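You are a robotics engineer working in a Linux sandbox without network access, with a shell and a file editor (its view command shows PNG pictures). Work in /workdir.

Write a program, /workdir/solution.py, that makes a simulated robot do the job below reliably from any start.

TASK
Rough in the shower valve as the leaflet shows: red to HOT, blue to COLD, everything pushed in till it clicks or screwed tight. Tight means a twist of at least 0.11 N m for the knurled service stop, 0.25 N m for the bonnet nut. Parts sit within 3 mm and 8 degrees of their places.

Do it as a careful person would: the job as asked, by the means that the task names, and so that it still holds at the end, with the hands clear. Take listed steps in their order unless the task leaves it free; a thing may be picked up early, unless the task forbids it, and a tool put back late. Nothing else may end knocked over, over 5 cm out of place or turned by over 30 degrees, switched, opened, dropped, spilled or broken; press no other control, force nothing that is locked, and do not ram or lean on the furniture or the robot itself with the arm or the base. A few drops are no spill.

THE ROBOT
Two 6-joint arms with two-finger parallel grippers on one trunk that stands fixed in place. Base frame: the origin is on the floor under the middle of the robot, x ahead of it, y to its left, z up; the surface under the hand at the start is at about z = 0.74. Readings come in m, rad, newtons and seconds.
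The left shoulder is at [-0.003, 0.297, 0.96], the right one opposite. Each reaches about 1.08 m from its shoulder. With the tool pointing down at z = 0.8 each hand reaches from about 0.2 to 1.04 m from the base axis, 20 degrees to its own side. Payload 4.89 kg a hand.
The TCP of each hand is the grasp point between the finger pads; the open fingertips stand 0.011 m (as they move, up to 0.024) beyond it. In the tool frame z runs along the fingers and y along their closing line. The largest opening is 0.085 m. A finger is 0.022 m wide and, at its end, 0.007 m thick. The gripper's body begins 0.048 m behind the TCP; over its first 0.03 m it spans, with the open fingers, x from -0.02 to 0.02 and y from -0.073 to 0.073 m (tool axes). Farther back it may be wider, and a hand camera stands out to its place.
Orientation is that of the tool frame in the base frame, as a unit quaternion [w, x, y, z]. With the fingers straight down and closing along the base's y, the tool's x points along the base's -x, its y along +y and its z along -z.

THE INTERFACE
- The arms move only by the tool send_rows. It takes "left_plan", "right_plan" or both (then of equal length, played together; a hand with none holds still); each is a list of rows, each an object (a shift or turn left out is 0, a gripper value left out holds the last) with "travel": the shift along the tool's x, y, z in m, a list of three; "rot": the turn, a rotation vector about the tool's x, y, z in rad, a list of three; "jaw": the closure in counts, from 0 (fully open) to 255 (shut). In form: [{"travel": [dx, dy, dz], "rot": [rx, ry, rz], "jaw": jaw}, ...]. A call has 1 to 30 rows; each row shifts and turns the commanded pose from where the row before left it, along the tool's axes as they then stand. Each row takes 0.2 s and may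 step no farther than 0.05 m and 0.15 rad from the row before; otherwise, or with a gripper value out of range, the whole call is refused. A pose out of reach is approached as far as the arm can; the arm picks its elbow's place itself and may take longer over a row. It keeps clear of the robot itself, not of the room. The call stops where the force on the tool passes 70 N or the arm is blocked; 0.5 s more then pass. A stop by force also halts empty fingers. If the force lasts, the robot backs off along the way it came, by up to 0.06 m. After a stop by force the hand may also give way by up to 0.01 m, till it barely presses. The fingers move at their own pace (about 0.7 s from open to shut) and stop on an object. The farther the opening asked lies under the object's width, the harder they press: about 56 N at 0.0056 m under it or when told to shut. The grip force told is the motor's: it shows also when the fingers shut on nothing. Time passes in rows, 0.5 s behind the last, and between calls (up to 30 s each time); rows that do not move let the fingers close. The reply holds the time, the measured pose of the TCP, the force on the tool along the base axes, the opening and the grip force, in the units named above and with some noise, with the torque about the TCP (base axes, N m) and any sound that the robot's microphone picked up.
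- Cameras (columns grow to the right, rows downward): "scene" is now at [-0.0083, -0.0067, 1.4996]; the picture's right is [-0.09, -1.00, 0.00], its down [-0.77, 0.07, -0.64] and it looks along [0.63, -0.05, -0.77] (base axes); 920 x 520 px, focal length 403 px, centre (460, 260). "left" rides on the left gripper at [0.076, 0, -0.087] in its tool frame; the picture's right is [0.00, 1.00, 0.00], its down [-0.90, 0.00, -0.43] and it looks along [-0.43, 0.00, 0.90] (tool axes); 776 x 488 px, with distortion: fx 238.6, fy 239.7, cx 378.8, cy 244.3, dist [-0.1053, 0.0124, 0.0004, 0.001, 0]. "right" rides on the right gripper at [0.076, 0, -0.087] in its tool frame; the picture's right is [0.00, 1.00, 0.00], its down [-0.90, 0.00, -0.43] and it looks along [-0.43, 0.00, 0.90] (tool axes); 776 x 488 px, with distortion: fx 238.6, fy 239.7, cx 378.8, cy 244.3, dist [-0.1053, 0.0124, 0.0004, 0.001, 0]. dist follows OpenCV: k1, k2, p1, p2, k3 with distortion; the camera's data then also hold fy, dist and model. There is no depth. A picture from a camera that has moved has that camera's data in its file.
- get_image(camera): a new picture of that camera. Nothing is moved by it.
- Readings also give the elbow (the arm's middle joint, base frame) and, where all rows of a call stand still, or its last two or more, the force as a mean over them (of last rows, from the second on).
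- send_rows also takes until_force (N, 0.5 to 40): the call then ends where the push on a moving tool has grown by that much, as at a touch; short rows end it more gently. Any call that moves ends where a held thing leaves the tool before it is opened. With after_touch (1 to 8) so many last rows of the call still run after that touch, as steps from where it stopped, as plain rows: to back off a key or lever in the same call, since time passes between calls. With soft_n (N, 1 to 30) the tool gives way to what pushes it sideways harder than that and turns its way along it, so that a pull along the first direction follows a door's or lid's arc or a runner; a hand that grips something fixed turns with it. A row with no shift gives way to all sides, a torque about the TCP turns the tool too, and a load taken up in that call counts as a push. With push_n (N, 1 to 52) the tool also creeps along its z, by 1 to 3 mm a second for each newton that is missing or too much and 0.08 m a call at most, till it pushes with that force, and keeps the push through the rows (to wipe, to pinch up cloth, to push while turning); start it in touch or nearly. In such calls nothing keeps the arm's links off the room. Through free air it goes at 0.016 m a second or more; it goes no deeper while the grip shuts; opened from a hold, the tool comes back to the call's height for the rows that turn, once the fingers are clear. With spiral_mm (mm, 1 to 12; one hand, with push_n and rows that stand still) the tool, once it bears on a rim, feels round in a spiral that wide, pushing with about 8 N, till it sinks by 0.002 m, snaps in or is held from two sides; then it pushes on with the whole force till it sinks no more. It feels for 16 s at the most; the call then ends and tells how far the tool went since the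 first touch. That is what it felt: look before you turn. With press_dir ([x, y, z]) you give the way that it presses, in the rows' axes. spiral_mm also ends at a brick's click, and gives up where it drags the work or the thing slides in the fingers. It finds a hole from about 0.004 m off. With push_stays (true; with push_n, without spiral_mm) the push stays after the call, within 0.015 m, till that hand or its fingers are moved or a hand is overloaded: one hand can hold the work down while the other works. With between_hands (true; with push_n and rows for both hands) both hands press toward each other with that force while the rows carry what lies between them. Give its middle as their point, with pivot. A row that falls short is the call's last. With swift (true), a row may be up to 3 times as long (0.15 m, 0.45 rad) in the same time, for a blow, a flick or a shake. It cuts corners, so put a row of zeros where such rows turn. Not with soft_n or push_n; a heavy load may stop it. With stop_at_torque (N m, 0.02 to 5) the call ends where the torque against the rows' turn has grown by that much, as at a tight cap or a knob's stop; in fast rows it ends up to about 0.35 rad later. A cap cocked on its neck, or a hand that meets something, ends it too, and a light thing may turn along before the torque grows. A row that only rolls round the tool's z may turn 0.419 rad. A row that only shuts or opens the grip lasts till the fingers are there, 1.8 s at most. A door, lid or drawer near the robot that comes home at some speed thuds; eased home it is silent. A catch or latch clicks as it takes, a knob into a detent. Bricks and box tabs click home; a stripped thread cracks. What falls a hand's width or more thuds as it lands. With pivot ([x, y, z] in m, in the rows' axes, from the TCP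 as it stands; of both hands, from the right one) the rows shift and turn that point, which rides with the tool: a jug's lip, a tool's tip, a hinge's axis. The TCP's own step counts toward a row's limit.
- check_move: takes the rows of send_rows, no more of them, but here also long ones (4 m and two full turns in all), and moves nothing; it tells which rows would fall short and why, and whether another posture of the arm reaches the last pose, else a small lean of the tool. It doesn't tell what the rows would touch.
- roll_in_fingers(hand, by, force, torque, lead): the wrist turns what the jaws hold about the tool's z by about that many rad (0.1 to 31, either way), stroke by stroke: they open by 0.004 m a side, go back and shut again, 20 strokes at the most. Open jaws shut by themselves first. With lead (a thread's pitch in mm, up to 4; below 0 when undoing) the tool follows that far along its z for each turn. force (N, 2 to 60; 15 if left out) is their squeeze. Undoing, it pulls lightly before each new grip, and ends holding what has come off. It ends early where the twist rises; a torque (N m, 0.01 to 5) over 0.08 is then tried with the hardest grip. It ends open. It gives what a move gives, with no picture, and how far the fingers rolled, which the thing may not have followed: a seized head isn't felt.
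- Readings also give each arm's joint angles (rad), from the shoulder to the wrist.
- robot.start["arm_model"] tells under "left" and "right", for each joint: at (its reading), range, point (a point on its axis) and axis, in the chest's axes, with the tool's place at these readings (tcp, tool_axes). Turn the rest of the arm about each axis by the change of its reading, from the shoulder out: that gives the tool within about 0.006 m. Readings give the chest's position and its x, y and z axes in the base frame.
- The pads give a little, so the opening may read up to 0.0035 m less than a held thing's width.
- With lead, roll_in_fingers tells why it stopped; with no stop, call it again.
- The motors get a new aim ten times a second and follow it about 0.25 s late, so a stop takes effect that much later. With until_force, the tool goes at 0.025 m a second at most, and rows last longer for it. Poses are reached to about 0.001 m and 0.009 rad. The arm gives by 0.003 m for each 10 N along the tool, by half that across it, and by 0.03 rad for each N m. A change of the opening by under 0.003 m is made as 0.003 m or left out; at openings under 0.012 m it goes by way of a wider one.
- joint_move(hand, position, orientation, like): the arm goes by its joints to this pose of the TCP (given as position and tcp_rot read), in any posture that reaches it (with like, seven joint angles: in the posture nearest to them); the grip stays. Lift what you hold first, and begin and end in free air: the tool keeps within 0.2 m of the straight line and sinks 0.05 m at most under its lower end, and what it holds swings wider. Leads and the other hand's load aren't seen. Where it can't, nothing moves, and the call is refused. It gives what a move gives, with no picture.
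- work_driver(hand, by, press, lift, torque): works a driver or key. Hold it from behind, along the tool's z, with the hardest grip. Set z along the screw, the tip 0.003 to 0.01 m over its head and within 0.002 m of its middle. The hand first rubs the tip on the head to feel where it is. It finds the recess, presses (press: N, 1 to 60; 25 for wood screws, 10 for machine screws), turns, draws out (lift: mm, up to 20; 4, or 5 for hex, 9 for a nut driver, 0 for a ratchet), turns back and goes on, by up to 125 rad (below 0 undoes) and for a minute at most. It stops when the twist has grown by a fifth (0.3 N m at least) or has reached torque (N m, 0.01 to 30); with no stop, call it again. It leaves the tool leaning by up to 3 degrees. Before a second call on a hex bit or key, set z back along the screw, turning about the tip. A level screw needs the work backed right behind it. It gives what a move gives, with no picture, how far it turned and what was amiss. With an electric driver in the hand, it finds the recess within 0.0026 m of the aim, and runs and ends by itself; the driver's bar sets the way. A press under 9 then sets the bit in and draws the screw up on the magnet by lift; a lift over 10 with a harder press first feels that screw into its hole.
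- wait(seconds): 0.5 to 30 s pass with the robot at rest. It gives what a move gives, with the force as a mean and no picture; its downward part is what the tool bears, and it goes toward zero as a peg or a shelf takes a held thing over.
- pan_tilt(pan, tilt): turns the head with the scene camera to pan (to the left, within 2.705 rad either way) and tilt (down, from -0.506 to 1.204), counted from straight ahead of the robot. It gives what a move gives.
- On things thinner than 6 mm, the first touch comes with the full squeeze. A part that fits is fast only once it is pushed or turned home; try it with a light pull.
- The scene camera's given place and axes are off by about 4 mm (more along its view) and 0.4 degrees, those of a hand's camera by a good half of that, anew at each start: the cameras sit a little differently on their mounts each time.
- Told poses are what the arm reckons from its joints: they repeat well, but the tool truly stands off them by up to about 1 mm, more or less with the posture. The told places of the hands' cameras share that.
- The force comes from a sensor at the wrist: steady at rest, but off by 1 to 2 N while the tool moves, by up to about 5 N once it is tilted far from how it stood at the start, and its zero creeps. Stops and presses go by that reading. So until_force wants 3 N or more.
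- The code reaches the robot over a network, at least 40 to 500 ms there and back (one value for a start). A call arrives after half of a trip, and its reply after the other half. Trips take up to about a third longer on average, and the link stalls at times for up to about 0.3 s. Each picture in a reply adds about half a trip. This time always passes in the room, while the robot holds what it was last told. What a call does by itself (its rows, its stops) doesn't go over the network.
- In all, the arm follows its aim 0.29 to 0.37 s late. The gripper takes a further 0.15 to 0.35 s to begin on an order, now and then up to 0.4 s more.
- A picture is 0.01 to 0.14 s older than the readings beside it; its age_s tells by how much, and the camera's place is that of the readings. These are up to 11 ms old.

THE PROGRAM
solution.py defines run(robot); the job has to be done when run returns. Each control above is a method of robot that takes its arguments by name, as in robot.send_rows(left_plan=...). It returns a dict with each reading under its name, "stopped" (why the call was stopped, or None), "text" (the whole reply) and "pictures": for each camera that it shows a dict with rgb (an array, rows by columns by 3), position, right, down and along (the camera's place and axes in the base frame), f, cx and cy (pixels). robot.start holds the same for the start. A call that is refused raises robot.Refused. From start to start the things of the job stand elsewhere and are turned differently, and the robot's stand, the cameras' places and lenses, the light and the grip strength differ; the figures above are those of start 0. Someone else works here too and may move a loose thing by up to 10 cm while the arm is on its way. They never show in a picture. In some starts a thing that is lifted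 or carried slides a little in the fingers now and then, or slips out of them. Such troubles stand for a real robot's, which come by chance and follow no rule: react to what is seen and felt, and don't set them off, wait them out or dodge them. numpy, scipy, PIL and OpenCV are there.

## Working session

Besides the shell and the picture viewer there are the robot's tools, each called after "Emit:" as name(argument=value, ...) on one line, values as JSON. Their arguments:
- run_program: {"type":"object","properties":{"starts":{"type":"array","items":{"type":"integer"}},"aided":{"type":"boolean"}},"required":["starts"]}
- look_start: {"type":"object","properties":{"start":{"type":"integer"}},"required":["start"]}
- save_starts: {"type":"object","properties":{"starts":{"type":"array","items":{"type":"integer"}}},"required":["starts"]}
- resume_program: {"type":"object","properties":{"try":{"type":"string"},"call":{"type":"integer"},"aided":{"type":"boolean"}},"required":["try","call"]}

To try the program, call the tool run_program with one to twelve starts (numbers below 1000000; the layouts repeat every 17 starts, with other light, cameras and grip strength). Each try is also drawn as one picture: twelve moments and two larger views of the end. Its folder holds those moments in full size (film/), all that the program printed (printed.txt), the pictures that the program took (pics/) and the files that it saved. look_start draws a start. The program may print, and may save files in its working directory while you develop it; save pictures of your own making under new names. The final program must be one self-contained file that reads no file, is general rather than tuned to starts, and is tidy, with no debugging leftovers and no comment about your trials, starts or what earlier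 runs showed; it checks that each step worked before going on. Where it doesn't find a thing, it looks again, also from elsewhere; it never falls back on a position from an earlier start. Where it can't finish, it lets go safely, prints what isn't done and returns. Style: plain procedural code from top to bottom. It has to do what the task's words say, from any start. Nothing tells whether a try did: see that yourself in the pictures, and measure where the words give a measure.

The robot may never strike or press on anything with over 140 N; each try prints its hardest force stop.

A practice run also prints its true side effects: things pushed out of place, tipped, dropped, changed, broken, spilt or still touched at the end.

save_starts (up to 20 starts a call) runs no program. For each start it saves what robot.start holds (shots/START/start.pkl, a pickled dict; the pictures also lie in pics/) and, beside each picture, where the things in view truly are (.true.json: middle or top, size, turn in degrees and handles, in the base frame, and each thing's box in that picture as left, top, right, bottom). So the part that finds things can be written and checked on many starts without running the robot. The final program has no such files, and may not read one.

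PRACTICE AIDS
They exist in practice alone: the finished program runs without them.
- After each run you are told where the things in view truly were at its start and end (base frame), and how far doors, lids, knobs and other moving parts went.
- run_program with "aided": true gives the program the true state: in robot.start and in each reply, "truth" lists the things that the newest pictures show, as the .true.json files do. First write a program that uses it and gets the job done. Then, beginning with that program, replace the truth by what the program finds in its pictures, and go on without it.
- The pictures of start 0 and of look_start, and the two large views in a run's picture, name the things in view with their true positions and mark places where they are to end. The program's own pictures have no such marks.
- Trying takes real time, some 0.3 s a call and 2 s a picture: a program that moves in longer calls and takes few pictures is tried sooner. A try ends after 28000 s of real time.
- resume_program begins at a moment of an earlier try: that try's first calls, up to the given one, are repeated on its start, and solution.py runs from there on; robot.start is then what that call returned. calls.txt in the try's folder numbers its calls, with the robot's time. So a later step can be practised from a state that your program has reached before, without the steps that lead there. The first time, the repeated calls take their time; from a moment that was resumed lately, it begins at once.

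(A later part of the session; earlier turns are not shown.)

```bash
cd /workdir; wc -l src/*.py; cat src/1_base.py src/2_arm.py
```

```text
  241 src/1_base.py
  124 src/2_arm.py
  181 src/3_plan.py
  435 src/4_see.py
  159 src/5_grasp.py
  354 src/6_work.py
 1494 total
"""Roughs in a shower valve, step by step as its leaflet shows.

The head camera finds the valve and the leaflet. Each hand camera then measures
the valve and its own mount, and looks over the bench for the parts. Every part
is measured from near by, gripped, looked at in the fingers, fitted by feel and
checked.

Poses are 4 x 4 matrices in metres. Shapes are listed in millimetres.
The valve's frame stands on the bench under the bore: x to HOT, y to the labels.
A part's z runs along its axis, from the end that goes on first.
"""
import itertools
import math

import cv2
import numpy as np
from scipy.spatial import cKDTree
from scipy.spatial.transform import Rotation

MM = 0.001
DEG = math.pi / 180
BENCH = 0.74
LEAFLET_LEAN = 0.564
HOVER = 70  # millimetres before a grip, for the last look
FAINT, SURE = 0.42, 0.6  # scores of a sighting
X, Y, Z = np.eye(3)
HANDS = ("left", "right")
SIDE = {"left": 1, "right": -1}
OTHER = {"left": "right", "right": "left"}

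# How each paint differs from the bench (see tone): brightness, redness and yellowness,
# then the range of its colour's strength and the range of its brightness.
PAINTS = {
    "bench": (0, 0.001, 0.002, -0.08, 0.12, -0.6, 0.35),
    "board": (0.1, 0.15, 0.07, 0.08, 0.5, -3, 3),
    "pine": (0.23, 0.04, 0.05, 0.0, 0.3, 0.12, 3),
    "brass": (0, 0.12, 0.5, 0.22, 3, -3, 3),
    "bore": (-1.1, 0.15, 0.5, 0.2, 3, -3, -0.6),
    "cream": (0.5, -0.05, 0.1, 0.0, 0.4, 0, 3),
    "red": (-0.3, 0.86, -0.13, 0.35, 3, -3, 3),
    "blue": (-0.15, -0.48, -0.7, 0.46, 3, -3, 3),
    "green": (-0.3, -0.72, 0.21, 0.25, 3, -3, 3),
    "copper": (-0.4, 0.45, 0.25, 0.27, 3, -3, 3),
    "orange": (-0.2, 0.57, 0.44, 0.36, 3, -3, 3),
    "white": (0.4, -0.11, -0.2, 0.1, 0.55, -0.35, 3),
    "steel": (0, -0.08, -0.19, 0.09, 0.55, -3, 3),
    "black": (-0.67, -0.12, -0.24, 0.12, 0.55, -3, -0.15),
    "dark": (-1.6, 0.01, 0.01, -1, 3, -9, -0.5),
}
PAINT = {name: index for index, name in enumerate(PAINTS)}
TONE = np.array(list(PAINTS.values()))[:, :3]

# Outlines of turned shapes: (along the axis, radius, paint of the face that leads there).
PROFILES = {
    "stop": [(0, 0, ""), (0, 5, "brass"), (1, 6, "brass"), (13, 6, "brass"), (13, 10.8, "steel"),
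             (28, 10.8, "steel"), (29, 9.8, "steel"), (29, 0, "steel")],
    "cartridge": [(0, 0, ""), (0, 18, "white"), (41, 18, "white"), (41, 12, "white"), (54, 12, "white"),
                  (54, 5, "white"), (80, 5, "brass"), (80, 0, "brass")],
    "nut": [(13, 12.7, ""), (13, 23, "bore"), (0, 23, "bore"), (0, 27, "brass"), (17, 27, "brass"),
            (17, 12.7, "brass"), (13, 12.7, "bore")],
    "ring": [(1, 5.2, ""), (0, 6.5, "green"), (0, 12, "green"), (16, 12, "green"), (16, 6.5, "green"),
             (15, 5.2, "green"), (1, 5.2, "dark")],
    "tail": [(0, 0, ""), (0, 5.3, "brass"), (1, 6.3, "brass"), (16, 6.3, "brass"), (16, 8, "own"),
             (19.5, 8, "own"), (27, 8, "copper"), (105.5, 8, "own"), (106, 0, "own")],
    "cap": [(18, 0, ""), (18, 8.3, "dark"), (2, 8.3, "dark"), (0, 10, "white"), (0, 12.4, "white"),
            (5, 12.4, "white"), (26, 12.4, "own"), (28, 10.4, "own"), (28, 0, "own")],
    "plug": [(0, 0, ""), (0, 5.3, "brass"), (1, 6.3, "brass"), (16, 6.3, "brass"), (16, 12, "orange"),
             (39, 12, "orange"), (40, 11, "orange"), (40, 0, "orange")],
    "riser": [(0, 0, ""), (0, 5.3, "brass"), (1, 6.3, "brass"), (16, 6.3, "brass"), (16, 7.9, "copper"),
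              (103, 7.9, "copper"), (113, 1.5, "copper"), (113, 0, "copper")],
    "guard": [(0, 0, ""), (0, 45, "black"), (2, 45, "black"), (2, 32, "black"), (19.5, 32, "black"),
              (19.5, 19, "black"), (56.5, 19, "black"), (56.5, 0, "black")],
}

# ways: how it can rest, the usual way first (see resting); grips: places on its axis for the pads;
# width: the opening that holds it; bare: the fingertips keep this far above the foot of an upright part;
# free, entered: this far from home it is clear of the valve, or past every rim;
# straddle: the opening for pressing on its far end, which lies at top; twist: in N m, for a screwed part.
KINDS = {
    "stop": dict(ways=(0, -1), grips=(24.5, 20, 0), width=21.2, bare=15, free=14, entered=7, straddle=0, top=29, twist=0.22),
    "cartridge": dict(ways=(1, 0), grips=(50,), width=23.6, bare=43, free=38, entered=34, straddle=0, top=80, twist=0),
    "nut": dict(ways=(1, 0, -1), grips=(11,), width=53.6, bare=3.5, free=50, entered=7, straddle=32, top=17, twist=0.4),
    "ring": dict(ways=(1, 0), grips=(11,), width=23.8, bare=3.5, free=26, entered=22, straddle=13, top=16, twist=0),
    "tail": dict(ways=(0,), grips=(46, 36, 62, 80), width=15.4, bare=20, free=16, entered=12, straddle=0, top=106, twist=0),
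    "cap": dict(ways=(0, 1, -1), grips=(15, 8, 22), width=23.9, bare=6, free=18, entered=14, straddle=0, top=28, twist=0),
    "plug": dict(ways=(0, -1), grips=(32, 24, 3), width=23.2, bare=20, free=16, entered=12, straddle=0, top=40, twist=0),
    "riser": dict(ways=(0,), grips=(46, 36, 62, 80), width=15.2, bare=20, free=16, entered=12, straddle=0, top=113, twist=0),
    "guard": dict(ways=(1, -1), grips=(44,), width=37.5, bare=30, free=50, entered=8, straddle=0, top=56.5, twist=0),
}

# The leaflet's order: name, kind, own paint, and the part's first end and axis when it is home.
STEPS = [
    ("service stop at COLD", "stop", "steel", (-60, 0, 54), Z),
    ("service stop at HOT", "stop", "steel", (60, 0, 54), Z),
    ("valve cartridge", "cartridge", "white", (0, 0, 40), Z),
    ("bonnet nut", "nut", "brass", (0, 0, 70), Z),
    ("limit ring", "ring", "green", (0, 0, 94), Z),
    ("red supply tail", "tail", "red", (86, 0, 42), X),
    ("blue supply tail", "tail", "blue", (-86, 0, 42), -X),
    ("blue test cap", "cap", "blue", (-174, 0, 42), -X),
    ("red test cap", "cap", "red", (174, 0, 42), X),
    ("blanking plug", "plug", "orange", (0, 40, 42), Y),
    ("copper riser", "riser", "copper", (0, -40, 42), -Y),
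    ("plaster guard", "guard", "black", (0, 0, 70), Z),
]

# What is known at present: the robot, its last readings and aims, the valve, the parts, the other things.
now = {}


# ---------------------------------------------------------------- poses and shapes

def unit(v):
    v = np.asarray(v, float)
    return v / (np.linalg.norm(v, axis=-1, keepdims=True) + 1e-12)


def level(angle):
    return np.array([math.cos(angle), math.sin(angle), 0.0])


def heading_of(v):
    return math.atan2(v[1], v[0])


def turn(rotvec):
    return cv2.Rodrigues(np.asarray(rotvec, float))[0]


def rotvec_of(axes):
    return Rotation.from_matrix(axes).as_rotvec()


def pose(place=(0, 0, 0), axes=np.eye(3)):
    T = np.eye(4)
    T[:3, :3], T[:3, 3] = axes, place
    return T


def inverse(T):
    return pose(-T[:3, 3] @ T[:3, :3], T[:3, :3].T)


def shifted(T, by):
    return pose(T[:3, 3] + by, T[:3, :3])


def rolled(T, angle):
    return T @ pose(axes=turn(angle * Z))


def placed(T, points):
    return np.asarray(points) @ T[:3, :3].T + T[:3, 3]


def axes_along(z, y):
    z = unit(z)
    x = unit(np.cross(y, z))
    return np.column_stack([x, np.cross(z, x), z])


def pointing_down(heading, tilt=0.0):
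    """Tool axes with the camera behind; a positive tilt swings the fingers toward the heading."""
    return axes_along(math.sin(tilt) * level(heading) - math.cos(tilt) * Z, level(heading + 90 * DEG))


def lean_of(T):
    return math.acos(min(1.0, -T[2, 2]))


def turned(profile, origin=(0, 0, 0), axis=Z, own=None):
    """The cone faces of a turned shape, a row each: origin, axis, start, radius, their changes, paint."""
    return np.array([[*np.multiply(origin, MM), *axis, s0 * MM, r0 * MM, (s1 - s0 or 0.01) * MM, (r1 - r0) * MM,
                      PAINT[own if paint == "own" else paint]]
                     for (s0, r0, _), (s1, r1, paint) in zip(profile, profile[1:])])


def valve_faces():
    faces = [turned([(18, 22.5, ""), (78, 22.5, "brass"), (78, 20, "brass"), (76.7, 18.4, "brass"),
                     (40, 18.4, "bore"), (40, 0, "bore")])]
    for x in (-60, 60):
        faces.append(turned([(18, 12.3, ""), (67.4, 12.3, "brass"), (67.4, 8, "brass"), (65.7, 6.5, "brass"),
                             (52, 6.5, "bore"), (52, 0, "bore")], (x, 0, 0)))
    for axis, end in ((X, 102), (-X, 102), (Y, 56), (-Y, 56)):
        faces.append(turned([(20, 10.3, ""), (end - 22, 10.3, "brass"), (end - 22, 13, "brass"),
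                             (end - 4, 13, "brass"), (end - 4, 12.5, "brass"), (end, 12.5, "cream"),
                             (end, 8.3, "cream"), (end - 1.9, 6.7, "cream"), (end - 17, 6.7, "bore"),
                             (end - 17, 0, "bore")], (0, 0, 42), axis))
    return np.vstack(faces)


def skin(faces, step=3 * MM):
    """Points all over a turned shape."""
    points = []
    for face in faces:
        s0, r0, ds, dr = face[6:10]
        frame = pose(face[:3], axes_along(face[3:6], (1, 1, 1)))
        for k in np.linspace(0, 1, int(math.hypot(ds, dr) / step) + 2):
            r = r0 + k * dr
            a = np.linspace(0, 2 * math.pi, int(2 * math.pi * r / step) + 1, endpoint=False)
            points.append(placed(frame, np.column_stack([r * np.cos(a), r * np.sin(a), 0 * a + s0 + k * ds])))
    return np.vstack(points)


def sheet(corner, side_a, side_b, step):
    """Points all over a rectangle that is given in millimetres."""
    a, b = (np.linspace(0, 1, int(np.linalg.norm(side) / step) + 2)[:, None] * side for side in (side_a, side_b))
    return (corner + a[:, None] + b[None]).reshape(-1, 3) * MM


def slab(length, width, height, step):
    """Points all over the top and sides of a box that stands centred on the bench."""
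    a, b, up = length * X, width * Y, height * Z
    corner = -(a + b) / 2
    return np.vstack([sheet(corner + up, a, b, step), sheet(corner, a, up, step), sheet(corner + b, a, up, step),
                      sheet(corner, b, up, step), sheet(corner + a, b, up, step)])


def new_part(name, kind, own, home, axis):
    faces = turned(PROFILES[kind], own=own)
    paints = [paint for paint in PAINT if PAINT[paint] in faces[:, 10] and paint not in ("bore", "dark")]
    return dict(KINDS[kind], name=name, kind=kind, own=own, faces=faces, paints=paints, skin=skin(faces),
                length=max(p[0] for p in PROFILES[kind]) * MM, radius=max(p[1] for p in PROFILES[kind]) * MM,
                home=pose(np.multiply(home, MM), axes_along(axis, -Y if axis[2] else Z)),
                pose=None, score=0, tumbled=False, on_valve=False, done=False)


def middle(part, T):
    return placed(T, Z * part["length"] / 2)


def lies(T):
    return abs(T[2, 2]) < 0.7


def resting(part, place, heading, way):
    """The part on the bench with its middle over place: upright (way 1), lying (0) or upside down (-1)."""
    axes = axes_along(way * Z, level(heading)) if way else axes_along(level(heading), Z)
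    height = part["length"] / 2 if way else part["radius"] - 0.3 * MM
    return pose(np.array([place[0], place[1], BENCH + height]) - axes[:, 2] * part["length"] / 2, axes)


# ---------------------------------------------------------------- the arms

def learn_arm(start):
    """Reads the links' lengths off the left arm's model; the right arm is its mirror image."""
    model = start["arm_model"]["left"]
    point, axis = np.array(model["point"]), np.array(model["axis"])
    upper, fore = np.linalg.norm(np.cross(point[3:5] - point[2:4], axis[1]), axis=1)
    now["arm"] = dict(base=point[0] + start["chest position"], upper=upper, fore=fore,
                      offset=(point[0] - point[5]) @ axis[1], wrist=(point[6] - point[5]) @ axis[5],
                      tool=(point[5] - model["tcp"]) @ axis[6])


def mirrored(hand, T):
    flip = np.array([1, SIDE[hand], 1, 1])
    return T * flip * flip[:, None]


def joints_for(hand, T):
    """The six joint angles for a tool pose, elbow up, as for the left arm; None if out of range."""
    arm = now["arm"]
    T = mirrored(hand, T)
    x, y, z = T[:3, :3].T
    p = T[:3, 3] - arm["tool"] * z - arm["base"]
    away = math.hypot(p[0], p[1])
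    if away < 0.19:
        return None
    swing = heading_of(p) + math.asin(arm["offset"] / away)
    out = level(swing)
    pitch = math.atan2(-z @ out, -z[2])
    link = math.cos(pitch) * out - math.sin(pitch) * Z
    p = p - arm["wrist"] * link
    cosine = ((p @ out) ** 2 + p[2] ** 2 - arm["upper"] ** 2 - arm["fore"] ** 2) / (2 * arm["upper"] * arm["fore"])
    if abs(cosine) > 1:
        return None
    elbow = math.acos(cosine)
    shoulder = math.atan2(p @ out, p[2]) - math.atan2(arm["fore"] * math.sin(elbow), arm["upper"] + arm["fore"] * cosine)
    return np.array([-swing, shoulder, elbow, shoulder + elbow - pitch, math.acos(-z @ level(swing + 90 * DEG)),
                     math.atan2(-link @ y, -link @ x)])


def arm_at(hand, q):
    """The tool pose at these joint angles, and the arm's corners from the shoulder to the wrist."""
    arm = now["arm"]
    out, side = level(-q[0]), level(90 * DEG - q[0])
    pitch = q[1] + q[2] - q[3]
    link = math.cos(pitch) * out - math.sin(pitch) * Z
    z = -math.sin(q[4]) * (math.sin(pitch) * out + math.cos(pitch) * Z) - math.cos(q[4]) * side
    elbow = arm["base"] + arm["upper"] * (math.sin(q[1]) * out + math.cos(q[1]) * Z)
    end = elbow + arm["fore"] * (math.sin(q[1] + q[2]) * out + math.cos(q[1] + q[2]) * Z)
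    aside = -arm["offset"] * side
    corners = np.array([arm["base"] + aside, elbow + aside, elbow, end, end + aside, end + aside + arm["wrist"] * link])
    T = rolled(pose(corners[-1] + arm["tool"] * z, np.column_stack([-link, np.cross(link, z), z])), -q[5])
    return mirrored(hand, T), corners * (1, SIDE[hand], 1)


def call(control, **arguments):
    reply = getattr(now["robot"], control)(**arguments)
    if "left_position" in reply:
        now["readings"] = reply
    now["snaps"] += any(line.startswith("heard") and ("snap" in line or "click" in line)
                        for line in reply["text"].splitlines())
    return reply


def tool(hand):
    w, x, y, z = now["readings"][hand + "_tcp_rot"]
    return pose(now["readings"][hand + "_position"], Rotation.from_quat([x, y, z, w]).as_matrix())


def force(hand):
    return np.array(now["readings"][hand + "_contact_force"])


def opening(hand):
    return now["readings"][hand + "_gripper_width"] / MM


def finger_reach(width):
    """How far the fingertips stand beyond the TCP at an opening, both in millimetres."""
    return float(np.interp(width, [0, 11, 25, 45, 65, 85], [23.5, 23.7, 23.1, 21.2, 17.0, 10.5]))


def set_fingers(hand, width):
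    jaw = int(np.clip(round((85.3 - width) / 0.335), 0, 255))
    call("send_rows", **{hand + "_plan": [{"jaw": jaw}]})


def between(A, B, step, spin=0.14):
    """Poses on the straight way from A (left out) to B."""
    shift, rotvec = B[:3, 3] - A[:3, 3], rotvec_of(A[:3, :3].T @ B[:3, :3])
    n = max(1, math.ceil(np.linalg.norm(shift) / step), math.ceil(np.linalg.norm(rotvec) / spin))
    return [pose(A[:3, 3] + shift * k / n, A[:3, :3] @ turn(rotvec * k / n)) for k in range(1, n + 1)]


def move(hand, way, step=0.045, **options):
    """Moves through the poses of way, and tells whether it got to their end."""
    poses = [now["aim"][hand]]
    for T in way:
        poses += between(poses[-1], T, step)
    changes = [inverse(A) @ B for A, B in zip(poses, poses[1:])]
    rows = [{"travel": D[:3, 3].tolist(), "rot": rotvec_of(D[:3, :3]).tolist()} for D in changes]
    for first in range(0, len(rows), 30):
        reply = call("send_rows", **{hand + "_plan": rows[first:first + 30]}, **options)
        if reply["stopped"] or "out of reach" in reply["text"]:
            now["aim"][hand] = tool(hand)
            return False
    now["aim"][hand] = poses[-1]
    return True


def settle(hand, T, point=(0, 0, 0)):
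    """In free air, trims the pose until the given point of the tool is where T wants it."""
    for _ in range(3):
        miss = placed(T, point) - placed(tool(hand), point)
        twist = rotvec_of(tool(hand)[:3, :3].T @ T[:3, :3])
        if np.linalg.norm(twist) > 0.013:
            now["aim"][hand] = tool(hand)
        elif abs(miss).max() > 0.65 * MM:
            now["aim"][hand] = shifted(T, -np.round(miss / MM) * MM)
        else:
            return
        move(hand, [T])
```

```bash
cd /workdir; cat src/3_plan.py; cat runs/014_start18/log.txt; cat runs/014_start25/log.txt; ls runs/014_start18/pics
```

```text
# ---------------------------------------------------------------- free space and ways through it

def hand_balls(width):
    """Balls (x, y, z, radius) that fill the gripper, its camera and the wrist, in the tool's frame."""
    tip, pad = finger_reach(width), width / 2
    finger = [(x, pad + 3.5, tip - back, 3.5) for x in (-7.5, 0, 7.5) for back in (3.5, 10, 17)]
    for x in (-1, 1):
        finger += [(5 * x, pad + 8, tip - 27, 8), (6 * x, pad + 16, tip - 43, 13), (8 * x, pad + 23, tip - 55, 13),
                   (8 * x, pad / 2 + 42, -62, 15), (8 * x, 60, -85, 15)]
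    finger.append((0, 20, -72, 24))
    body = [(0, 0, -100, 41), (0, 0, -140, 44), (0, 0, -190, 48), (0, 0, -255, 62), (50, 0, -112, 26), (81, 0, -98, 31)]
    return np.vstack([finger, np.multiply(finger, (1, -1, 1, 1)), body]) * MM


def part_balls(part, grip):
    """Balls along a held part, in the tool's frame."""
    along = np.linspace(0, part["length"], int(part["length"] / 0.012) + 2)
    radii = [max(np.hypot(*part["skin"][abs(part["skin"][:, 2] - s) < 0.006, :2].T)) for s in along]
    return np.column_stack([placed(grip, along[:, None] * Z), radii])


def surroundings(hand, without=None):
    """A search tree over the surfaces of everything that is known to stand on the bench."""
    clouds = [placed(now["valve"][hand], now["valve skin"])]
    clouds += [placed(T, points) for T, points in now["things"].values()]
    clouds += [placed(part["pose"], part["skin"]) for part in now["parts"]
               if part is not without and part["pose"] is not None]
    return cKDTree(np.vstack(clouds))


def posture(hand, T):
    """The joint angles for T if they are well within range and keep off the robot, bench and roof; else None."""
    q = joints_for(hand, T)
    if q is None or not (0.22 < q[2] < 2.66 and -1 < q[3] < 4.6 and 0.4 < q[4] < 2.74 and abs(q[5]) < 2.98):
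        return None
    corners = arm_at(hand, q)[1]
    wrist = corners[3:]
    low = np.vstack([wrist - 0.04 * Z, placed(T, [(0, 0, 0), (0.081, 0, -0.098)])])
    under_roof = placed(inverse(now["valve"][hand]), corners) @ (0, 1, -0.9) > -0.80
    own_base = np.hypot(*(wrist - now["arm"]["base"] * (1, SIDE[hand], 1))[:, :2].T).min()
    links = np.vstack([wrist, low[-2:], (corners[2] + corners[3]) / 2])
    other_arm = np.linalg.norm(links[:, None] - now["parked arm"][OTHER[hand]], axis=2).min()
    if (own_base < 0.14 or other_arm < 0.17 or wrist[:, 2].min() < BENCH + 0.095 or not under_roof.all()
            or ((low[:, 0] < 0.25) & (low[:, 2] < 0.86)).any()):
        return None
    return q


def clearance(hand, T, q, balls, tree):
    """The least gap between the hand or wrist and the surroundings."""
    centres = np.vstack([placed(T, balls[:, :3]), arm_at(hand, q)[1][3:5]])
    radii = np.append(balls[:, 3], (0.065, 0.065))
    camera = placed(T, (0.081, 0, -0.098))[2] - 0.034 - BENCH
    if (centres[:, 2] - radii).min() < now["valve"][hand][2, 3] + MM:
        return -0.001
    return min((tree.query(centres, distance_upper_bound=0.09)[0] - radii).min(), camera, 0.025)


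def strain(hand, poses, width, tree, gap):
    """How awkward it is to work in these poses; infinite if one is out of reach or leaves less than gap."""
    worst = 0.0
    balls = hand_balls(width)
    for T in poses:
        q = posture(hand, T)
        room = -1 if q is None else clearance(hand, T, q, balls, tree)
        if room < gap:
            return math.inf
        worst = max(worst, 2 * max(0, 0.55 - q[2]) + 2 * max(0, q[2] - 2.5) + max(0, abs(q[5]) - 2.6)
                    + 0.03 * abs(q[5]) + 120 * max(0, 3 * gap - room))
    return worst


def raised(hand, T, height):
    """T lifted to a height, and drawn in or out as far as the arm needs for that."""
    out = unit((T[:3, 3] - now["arm"]["base"] * (1, SIDE[hand], 1)) * (1, 1, 0))
    rise = max(0.0, height - T[2, 3])
    for slope in (0, -0.2, 0.2, -0.5, 0.5):
        lifted = shifted(T, rise * (Z + slope * out))
        if posture(hand, lifted) is not None:
            return lifted
    return shifted(T, rise * Z)


def swing(hand, A, B):
    """Poses from A to B by way of the joints, which keeps the wrist within its range."""
    qa, qb = joints_for(hand, A), joints_for(hand, B)
    if qa is None or qb is None:
        return between(A, B, 0.03)
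    n = max(1, math.ceil(abs(qb - qa).max() / 0.11), math.ceil(np.linalg.norm(B[:3, 3] - A[:3, 3]) / 0.03))
    way = [arm_at(hand, qa + (qb - qa) * k / n)[0] for k in range(1, n)]
    for k, T in enumerate(way, 1):
        T[2, 3] = A[2, 3] + (B[2, 3] - A[2, 3]) * k / n
    return way + [B]


def way_to(hand, goal):
    """A clear way up, across and down to goal, or None."""
    start = now["aim"][hand]
    part, grip = now["held"][hand] or (None, None)
    tree = surroundings(hand, part)
    fingers = hand_balls(opening(hand))
    load = np.vstack([fingers, part_balls(part, grip)]) if part else fingers
    for height in BENCH + np.array([0.12, 0.15, 0.18, 0.21, 0.25, 0.30]):
        up, over = raised(hand, start, height), raised(hand, goal, height)
        across = swing(hand, up, over)
        checks = [(T, load, 0.012) for T in across[:-1]]
        checks += [(T, fingers, 0.0) for T in between(start, up, 0.02)[1:] + between(over, goal, 0.02)]
        for T, balls, gap in checks:
            near_end = min(np.linalg.norm(T[:3, 3] - end[:3, 3]) for end in (start, goal)) < 0.02
            q = joints_for(hand, T) if near_end else posture(hand, T)
            if q is None or clearance(hand, T, q, fingers if near_end else balls, tree) < (-0.002 if near_end else gap):
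                break
        else:
            return [up] + across + [goal]
    return None


def travel(hand, goal):
    """Takes the hand to goal round whatever stands on the bench, with the other arm out of the way."""
    park(OTHER[hand])
    way = way_to(hand, goal)
    if way is None:
        hub = pose(now["arm"]["base"] * (1, SIDE[hand], 1) + (0.42, -0.2 * SIDE[hand], 0.0), pointing_down(0))
        way = way_to(hand, hub)
        if way and move(hand, way):
            way = way_to(hand, goal)
    if way is None:
        raise RuntimeError("no clear way for the %s hand" % hand)
    if not move(hand, way):
        raise RuntimeError("the %s hand was stopped on its way" % hand)


def parking(hand):
    angle = 60 * DEG if hand == "left" else -10 * DEG
    return pose(now["arm"]["base"] * (1, SIDE[hand], 1) + 0.36 * level(angle) + 0.09 * Z, pointing_down(angle))


def park(hand):
    goal = parking(hand)
    if np.linalg.norm(tool(hand)[:3, 3] - goal[:3, 3]) > 0.02:
        up = raised(hand, now["aim"][hand], BENCH + 0.25)
        move(hand, way_to(hand, goal) or [up] + swing(hand, up, goal))


def viewpoints(hand, target, distance):
    """Free tool poses whose camera has target in clear view, each with the direction it looks in."""
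    tree = surroundings(hand)
    sight = unit((-0.15, 0, 1))
    found = []
    for heading, tilt in itertools.product(range(0, 360, 30), (0, -20, 20, -35, 35, -50)):
        axes = pointing_down(heading * DEG, tilt * DEG)
        T = pose(target - axes @ (np.array([0.076, 0, -0.087]) + distance * sight), axes)
        if T[2, 3] > BENCH + 0.055 and strain(hand, [T], opening(hand), tree, 0.012) < math.inf:
            found.append((T, axes @ sight))
    return found


def best_view(hand, target, distance):
    """The viewpoint that looks most nearly straight down on target, with its cost; None if there is none."""
    wrist = SIDE[hand] * now["readings"][hand + "_joint angles"][6]
    for farther in (0, 0.04, 0.09):
        views = [(math.acos(-sight[2]) + 0.04 * abs(joints_for(hand, T)[5] - wrist) + 3 * farther, T)
                 for T, sight in viewpoints(hand, target, distance + farther)]
        if views:
            return min(views, key=lambda view: view[0])
    return None


def varied_views(hand, target, distance, count):
    """Viewpoints that differ from each other as much as they can."""
    views = []
    for farther in (0, 0.05, 0.12):
        if len(views) < 3 * count:
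            views += [T for T, sight in viewpoints(hand, target, distance + farther)
                      if lean_of(T) < 40 * DEG or farther]
    chosen = sorted(views, key=lean_of)[:1]
    while views and len(chosen) < count:
        chosen.append(max(views, key=lambda T: min(np.linalg.norm(T[:3, :3] - C[:3, :3]) for C in chosen)))
    return sorted(chosen, key=lambda T: joints_for(hand, T)[5])

#5 spot_valve 0.64 [710. -54.] 42
#8 spot_valve 0.79 [701.7 -50.7] 45
#8 spot_leaflet 0.37 [ 910.3 -149.5] 42
#12 spot_valve 0.8 [701.5 -53.6] 45
#12 spot_leaflet 0.41 [ 910.3 -149.5] 38
#16 spot_valve 0.79 [701.7 -50.7] 45
#16 spot_leaflet 0.52 [ 899.2 -159.5] 40
#20 spot_valve 0.82 [701.5 -53.6] 45
#20 spot_leaflet 0.52 [ 899.2 -159.5] 38
#24 spot_valve 0.75 [701.7 -50.7] 45
#24 spot_leaflet 0.43 [ 899.2 -159.5] 40
#28 spot_valve 0.66 [710. -54.] 42
#31 spot_valve 0.8 [701.7 -50.7] 45
#31 spot_leaflet 0.36 [ 910.3 -149.5] 42
#35 spot_valve 0.81 [701.5 -53.6] 45
#35 spot_leaflet 0.41 [ 902.9 -156.2] 40
#39 spot_valve 0.79 [701.7 -50.7] 45
#39 spot_leaflet 0.52 [ 902.9 -156.2] 40
#43 spot_valve 0.83 [701.5 -53.6] 45
#43 spot_leaflet 0.52 [ 899.2 -159.5] 38
#47 spot_valve 0.75 [701.7 -50.7] 45
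#47 spot_leaflet 0.42 [ 895.5 -162.9] 40
#51 spot_valve 0.68 [710. -48.] 48
#54 spot_valve 0.79 [701.7 -51.3] 45
#54 spot_leaflet 0.33 [ 903.2 -154.7] 40
#58 spot_valve 0.81 [700.3 -52.8] 45
#58 spot_leaflet 0.34 [ 896.2 -155.1] 38
#62 spot_valve 0.79 [701.7 -51.3] 45
#62 spot_leaflet 0.48 [ 903.2 -154.7] 38
#66 spot_valve 0.83 [701.8 -54.1] 45
#66 spot_leaflet 0.48 [ 899.9 -158.4] 38
#70 spot_valve 0.74 [700.2 -49.9] 45
#70 spot_leaflet 0.43 [ 872.4 -174. ] 38
#74 spot_valve 0.66 [710. -54.] 48
#77 spot_valve 0.8 [701.4 -51.6] 45
#77 spot_leaflet 0.35 [ 906.2 -149.9] 38
#81 spot_valve 0.81 [700.  -53.1] 45
#81 spot_leaflet 0.35 [ 902.9 -153.6] 38
#85 spot_valve 0.79 [702.7 -50.1] 45
#85 spot_leaflet 0.48 [ 899.5 -157.4] 38
#89 spot_valve 0.82 [702.9 -53. ] 45
#89 spot_leaflet 0.47 [ 892.8 -164.8] 38
#93 spot_valve 0.75 [699.9 -50.3] 45
#93 spot_leaflet 0.45 [ 868.7 -176.7] 38
#95 PRINT Stopped: the valve and its leaflet were not found
#95 PRINT Not done: service stop at COLD, service stop at HOT, valve cartridge, bonnet nut, limit ring, red supply tail, blue supply tail, blue test cap, red test cap, blanking plug, copper riser, plaster guard
#5 spot_valve 0.64 [674. 126.] 42
#7 spot_valve 0.77 [668.2 123.5] 45
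#7 spot_leaflet 0.4 [735.4 -54.2] 46
#11 spot_valve 0.8 [669.7 124.8] 45
#11 spot_leaflet 0.42 [742.4 -54.6] 46
#14 spot_valve 0.78 [668.2 123.5] 45
#14 spot_leaflet 0.45 [742.4 -54.6] 46
#17 spot_valve 0.8 [669.7 124.8] 45
#17 spot_leaflet 0.44 [742.4 -54.6] 46
#20 spot_valve 0.73 [666.7 122.1] 45
#20 spot_leaflet 0.57 [746.1 -51.3] 46
#23 spot_valve 0.63 [674. 126.] 42
#25 spot_valve 0.78 [668.2 123.5] 45
#25 spot_leaflet 0.4 [735.4 -54.2] 46
#29 spot_valve 0.8 [669.7 124.8] 45
#29 spot_leaflet 0.42 [742.4 -54.6] 46
#32 spot_valve 0.79 [668.2 123.5] 45
#32 spot_leaflet 0.44 [753.2 -51.6] 44
#35 spot_valve 0.8 [669.7 124.8] 45
#35 spot_leaflet 0.45 [742.4 -54.6] 46
#38 spot_valve 0.72 [668.2 123.5] 45
#38 spot_leaflet 0.57 [746.1 -51.3] 46
#41 spot_valve 0.65 [674. 132.] 48
#43 spot_valve 0.78 [667.3 124.6] 45
#43 spot_leaflet 0.44 [740.9 -62.8] 50
#46 spot_valve 0.8 [668.8 123.2] 45
#46 spot_leaflet 0.46 [744.2 -59. ] 48
#49 spot_valve 0.78 [667.3 124.6] 45
#49 spot_leaflet 0.45 [743.8 -52. ] 48
#52 spot_valve 0.8 [670.1 124.7] 45
#52 spot_leaflet 0.45 [747.2 -48.3] 46
#55 spot_valve 0.74 [666.  123.1] 45
#55 spot_leaflet 0.58 [740.5 -55.7] 48
#58 spot_valve 0.66 [674. 120.] 42
#60 spot_valve 0.78 [667.2 124.6] 45
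#60 spot_leaflet 0.39 [749.5 -61. ] 42
#64 spot_valve 0.8 [670.  124.5] 45
#64 spot_leaflet 0.42 [742.8 -53.5] 46
#67 spot_valve 0.79 [667.2 124.6] 45
#67 spot_leaflet 0.43 [768.1 -44.2] 40
#70 spot_valve 0.79 [670.  124.5] 45
#70 spot_leaflet 0.43 [760.6 -50.9] 42
#73 spot_valve 0.73 [667.2 124.6] 45
#73 spot_leaflet 0.57 [746.5 -50.2] 46
#74 PRINT Stopped: the valve and its leaflet were not found
#74 PRINT Not done: service stop at COLD, service stop at HOT, valve cartridge, bonnet nut, limit ring, red supply tail, blue supply tail, blue test cap, red test cap, blanking plug, copper riser, plaster guard
000_left.json
000_left.png
000_right.json
000_right.png
000_scene.json
000_scene.png
007_scene.json
007_scene.png
011_left.json
011_left.png
017_right.json
017_right.png
023_left.json
023_left.png
029_right.json
029_right.png
035_left.json
035_left.png
040_scene.json
040_scene.png
044_left.json
044_left.png
050_right.json
050_right.png
056_left.json
056_left.png
061_right.json
061_right.png
067_left.json
067_left.png
072_scene.json
072_scene.png
076_left.json
076_left.png
081_right.json
081_right.png
086_left.json
086_left.png
091_right.json
091_right.png
096_left.json
096_left.png
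101_scene.json
101_scene.png
104_left.json
104_left.png
109_right.json
109_right.png
114_left.json
114_left.png
119_right.json
119_right.png
123_left.json
123_left.png
```

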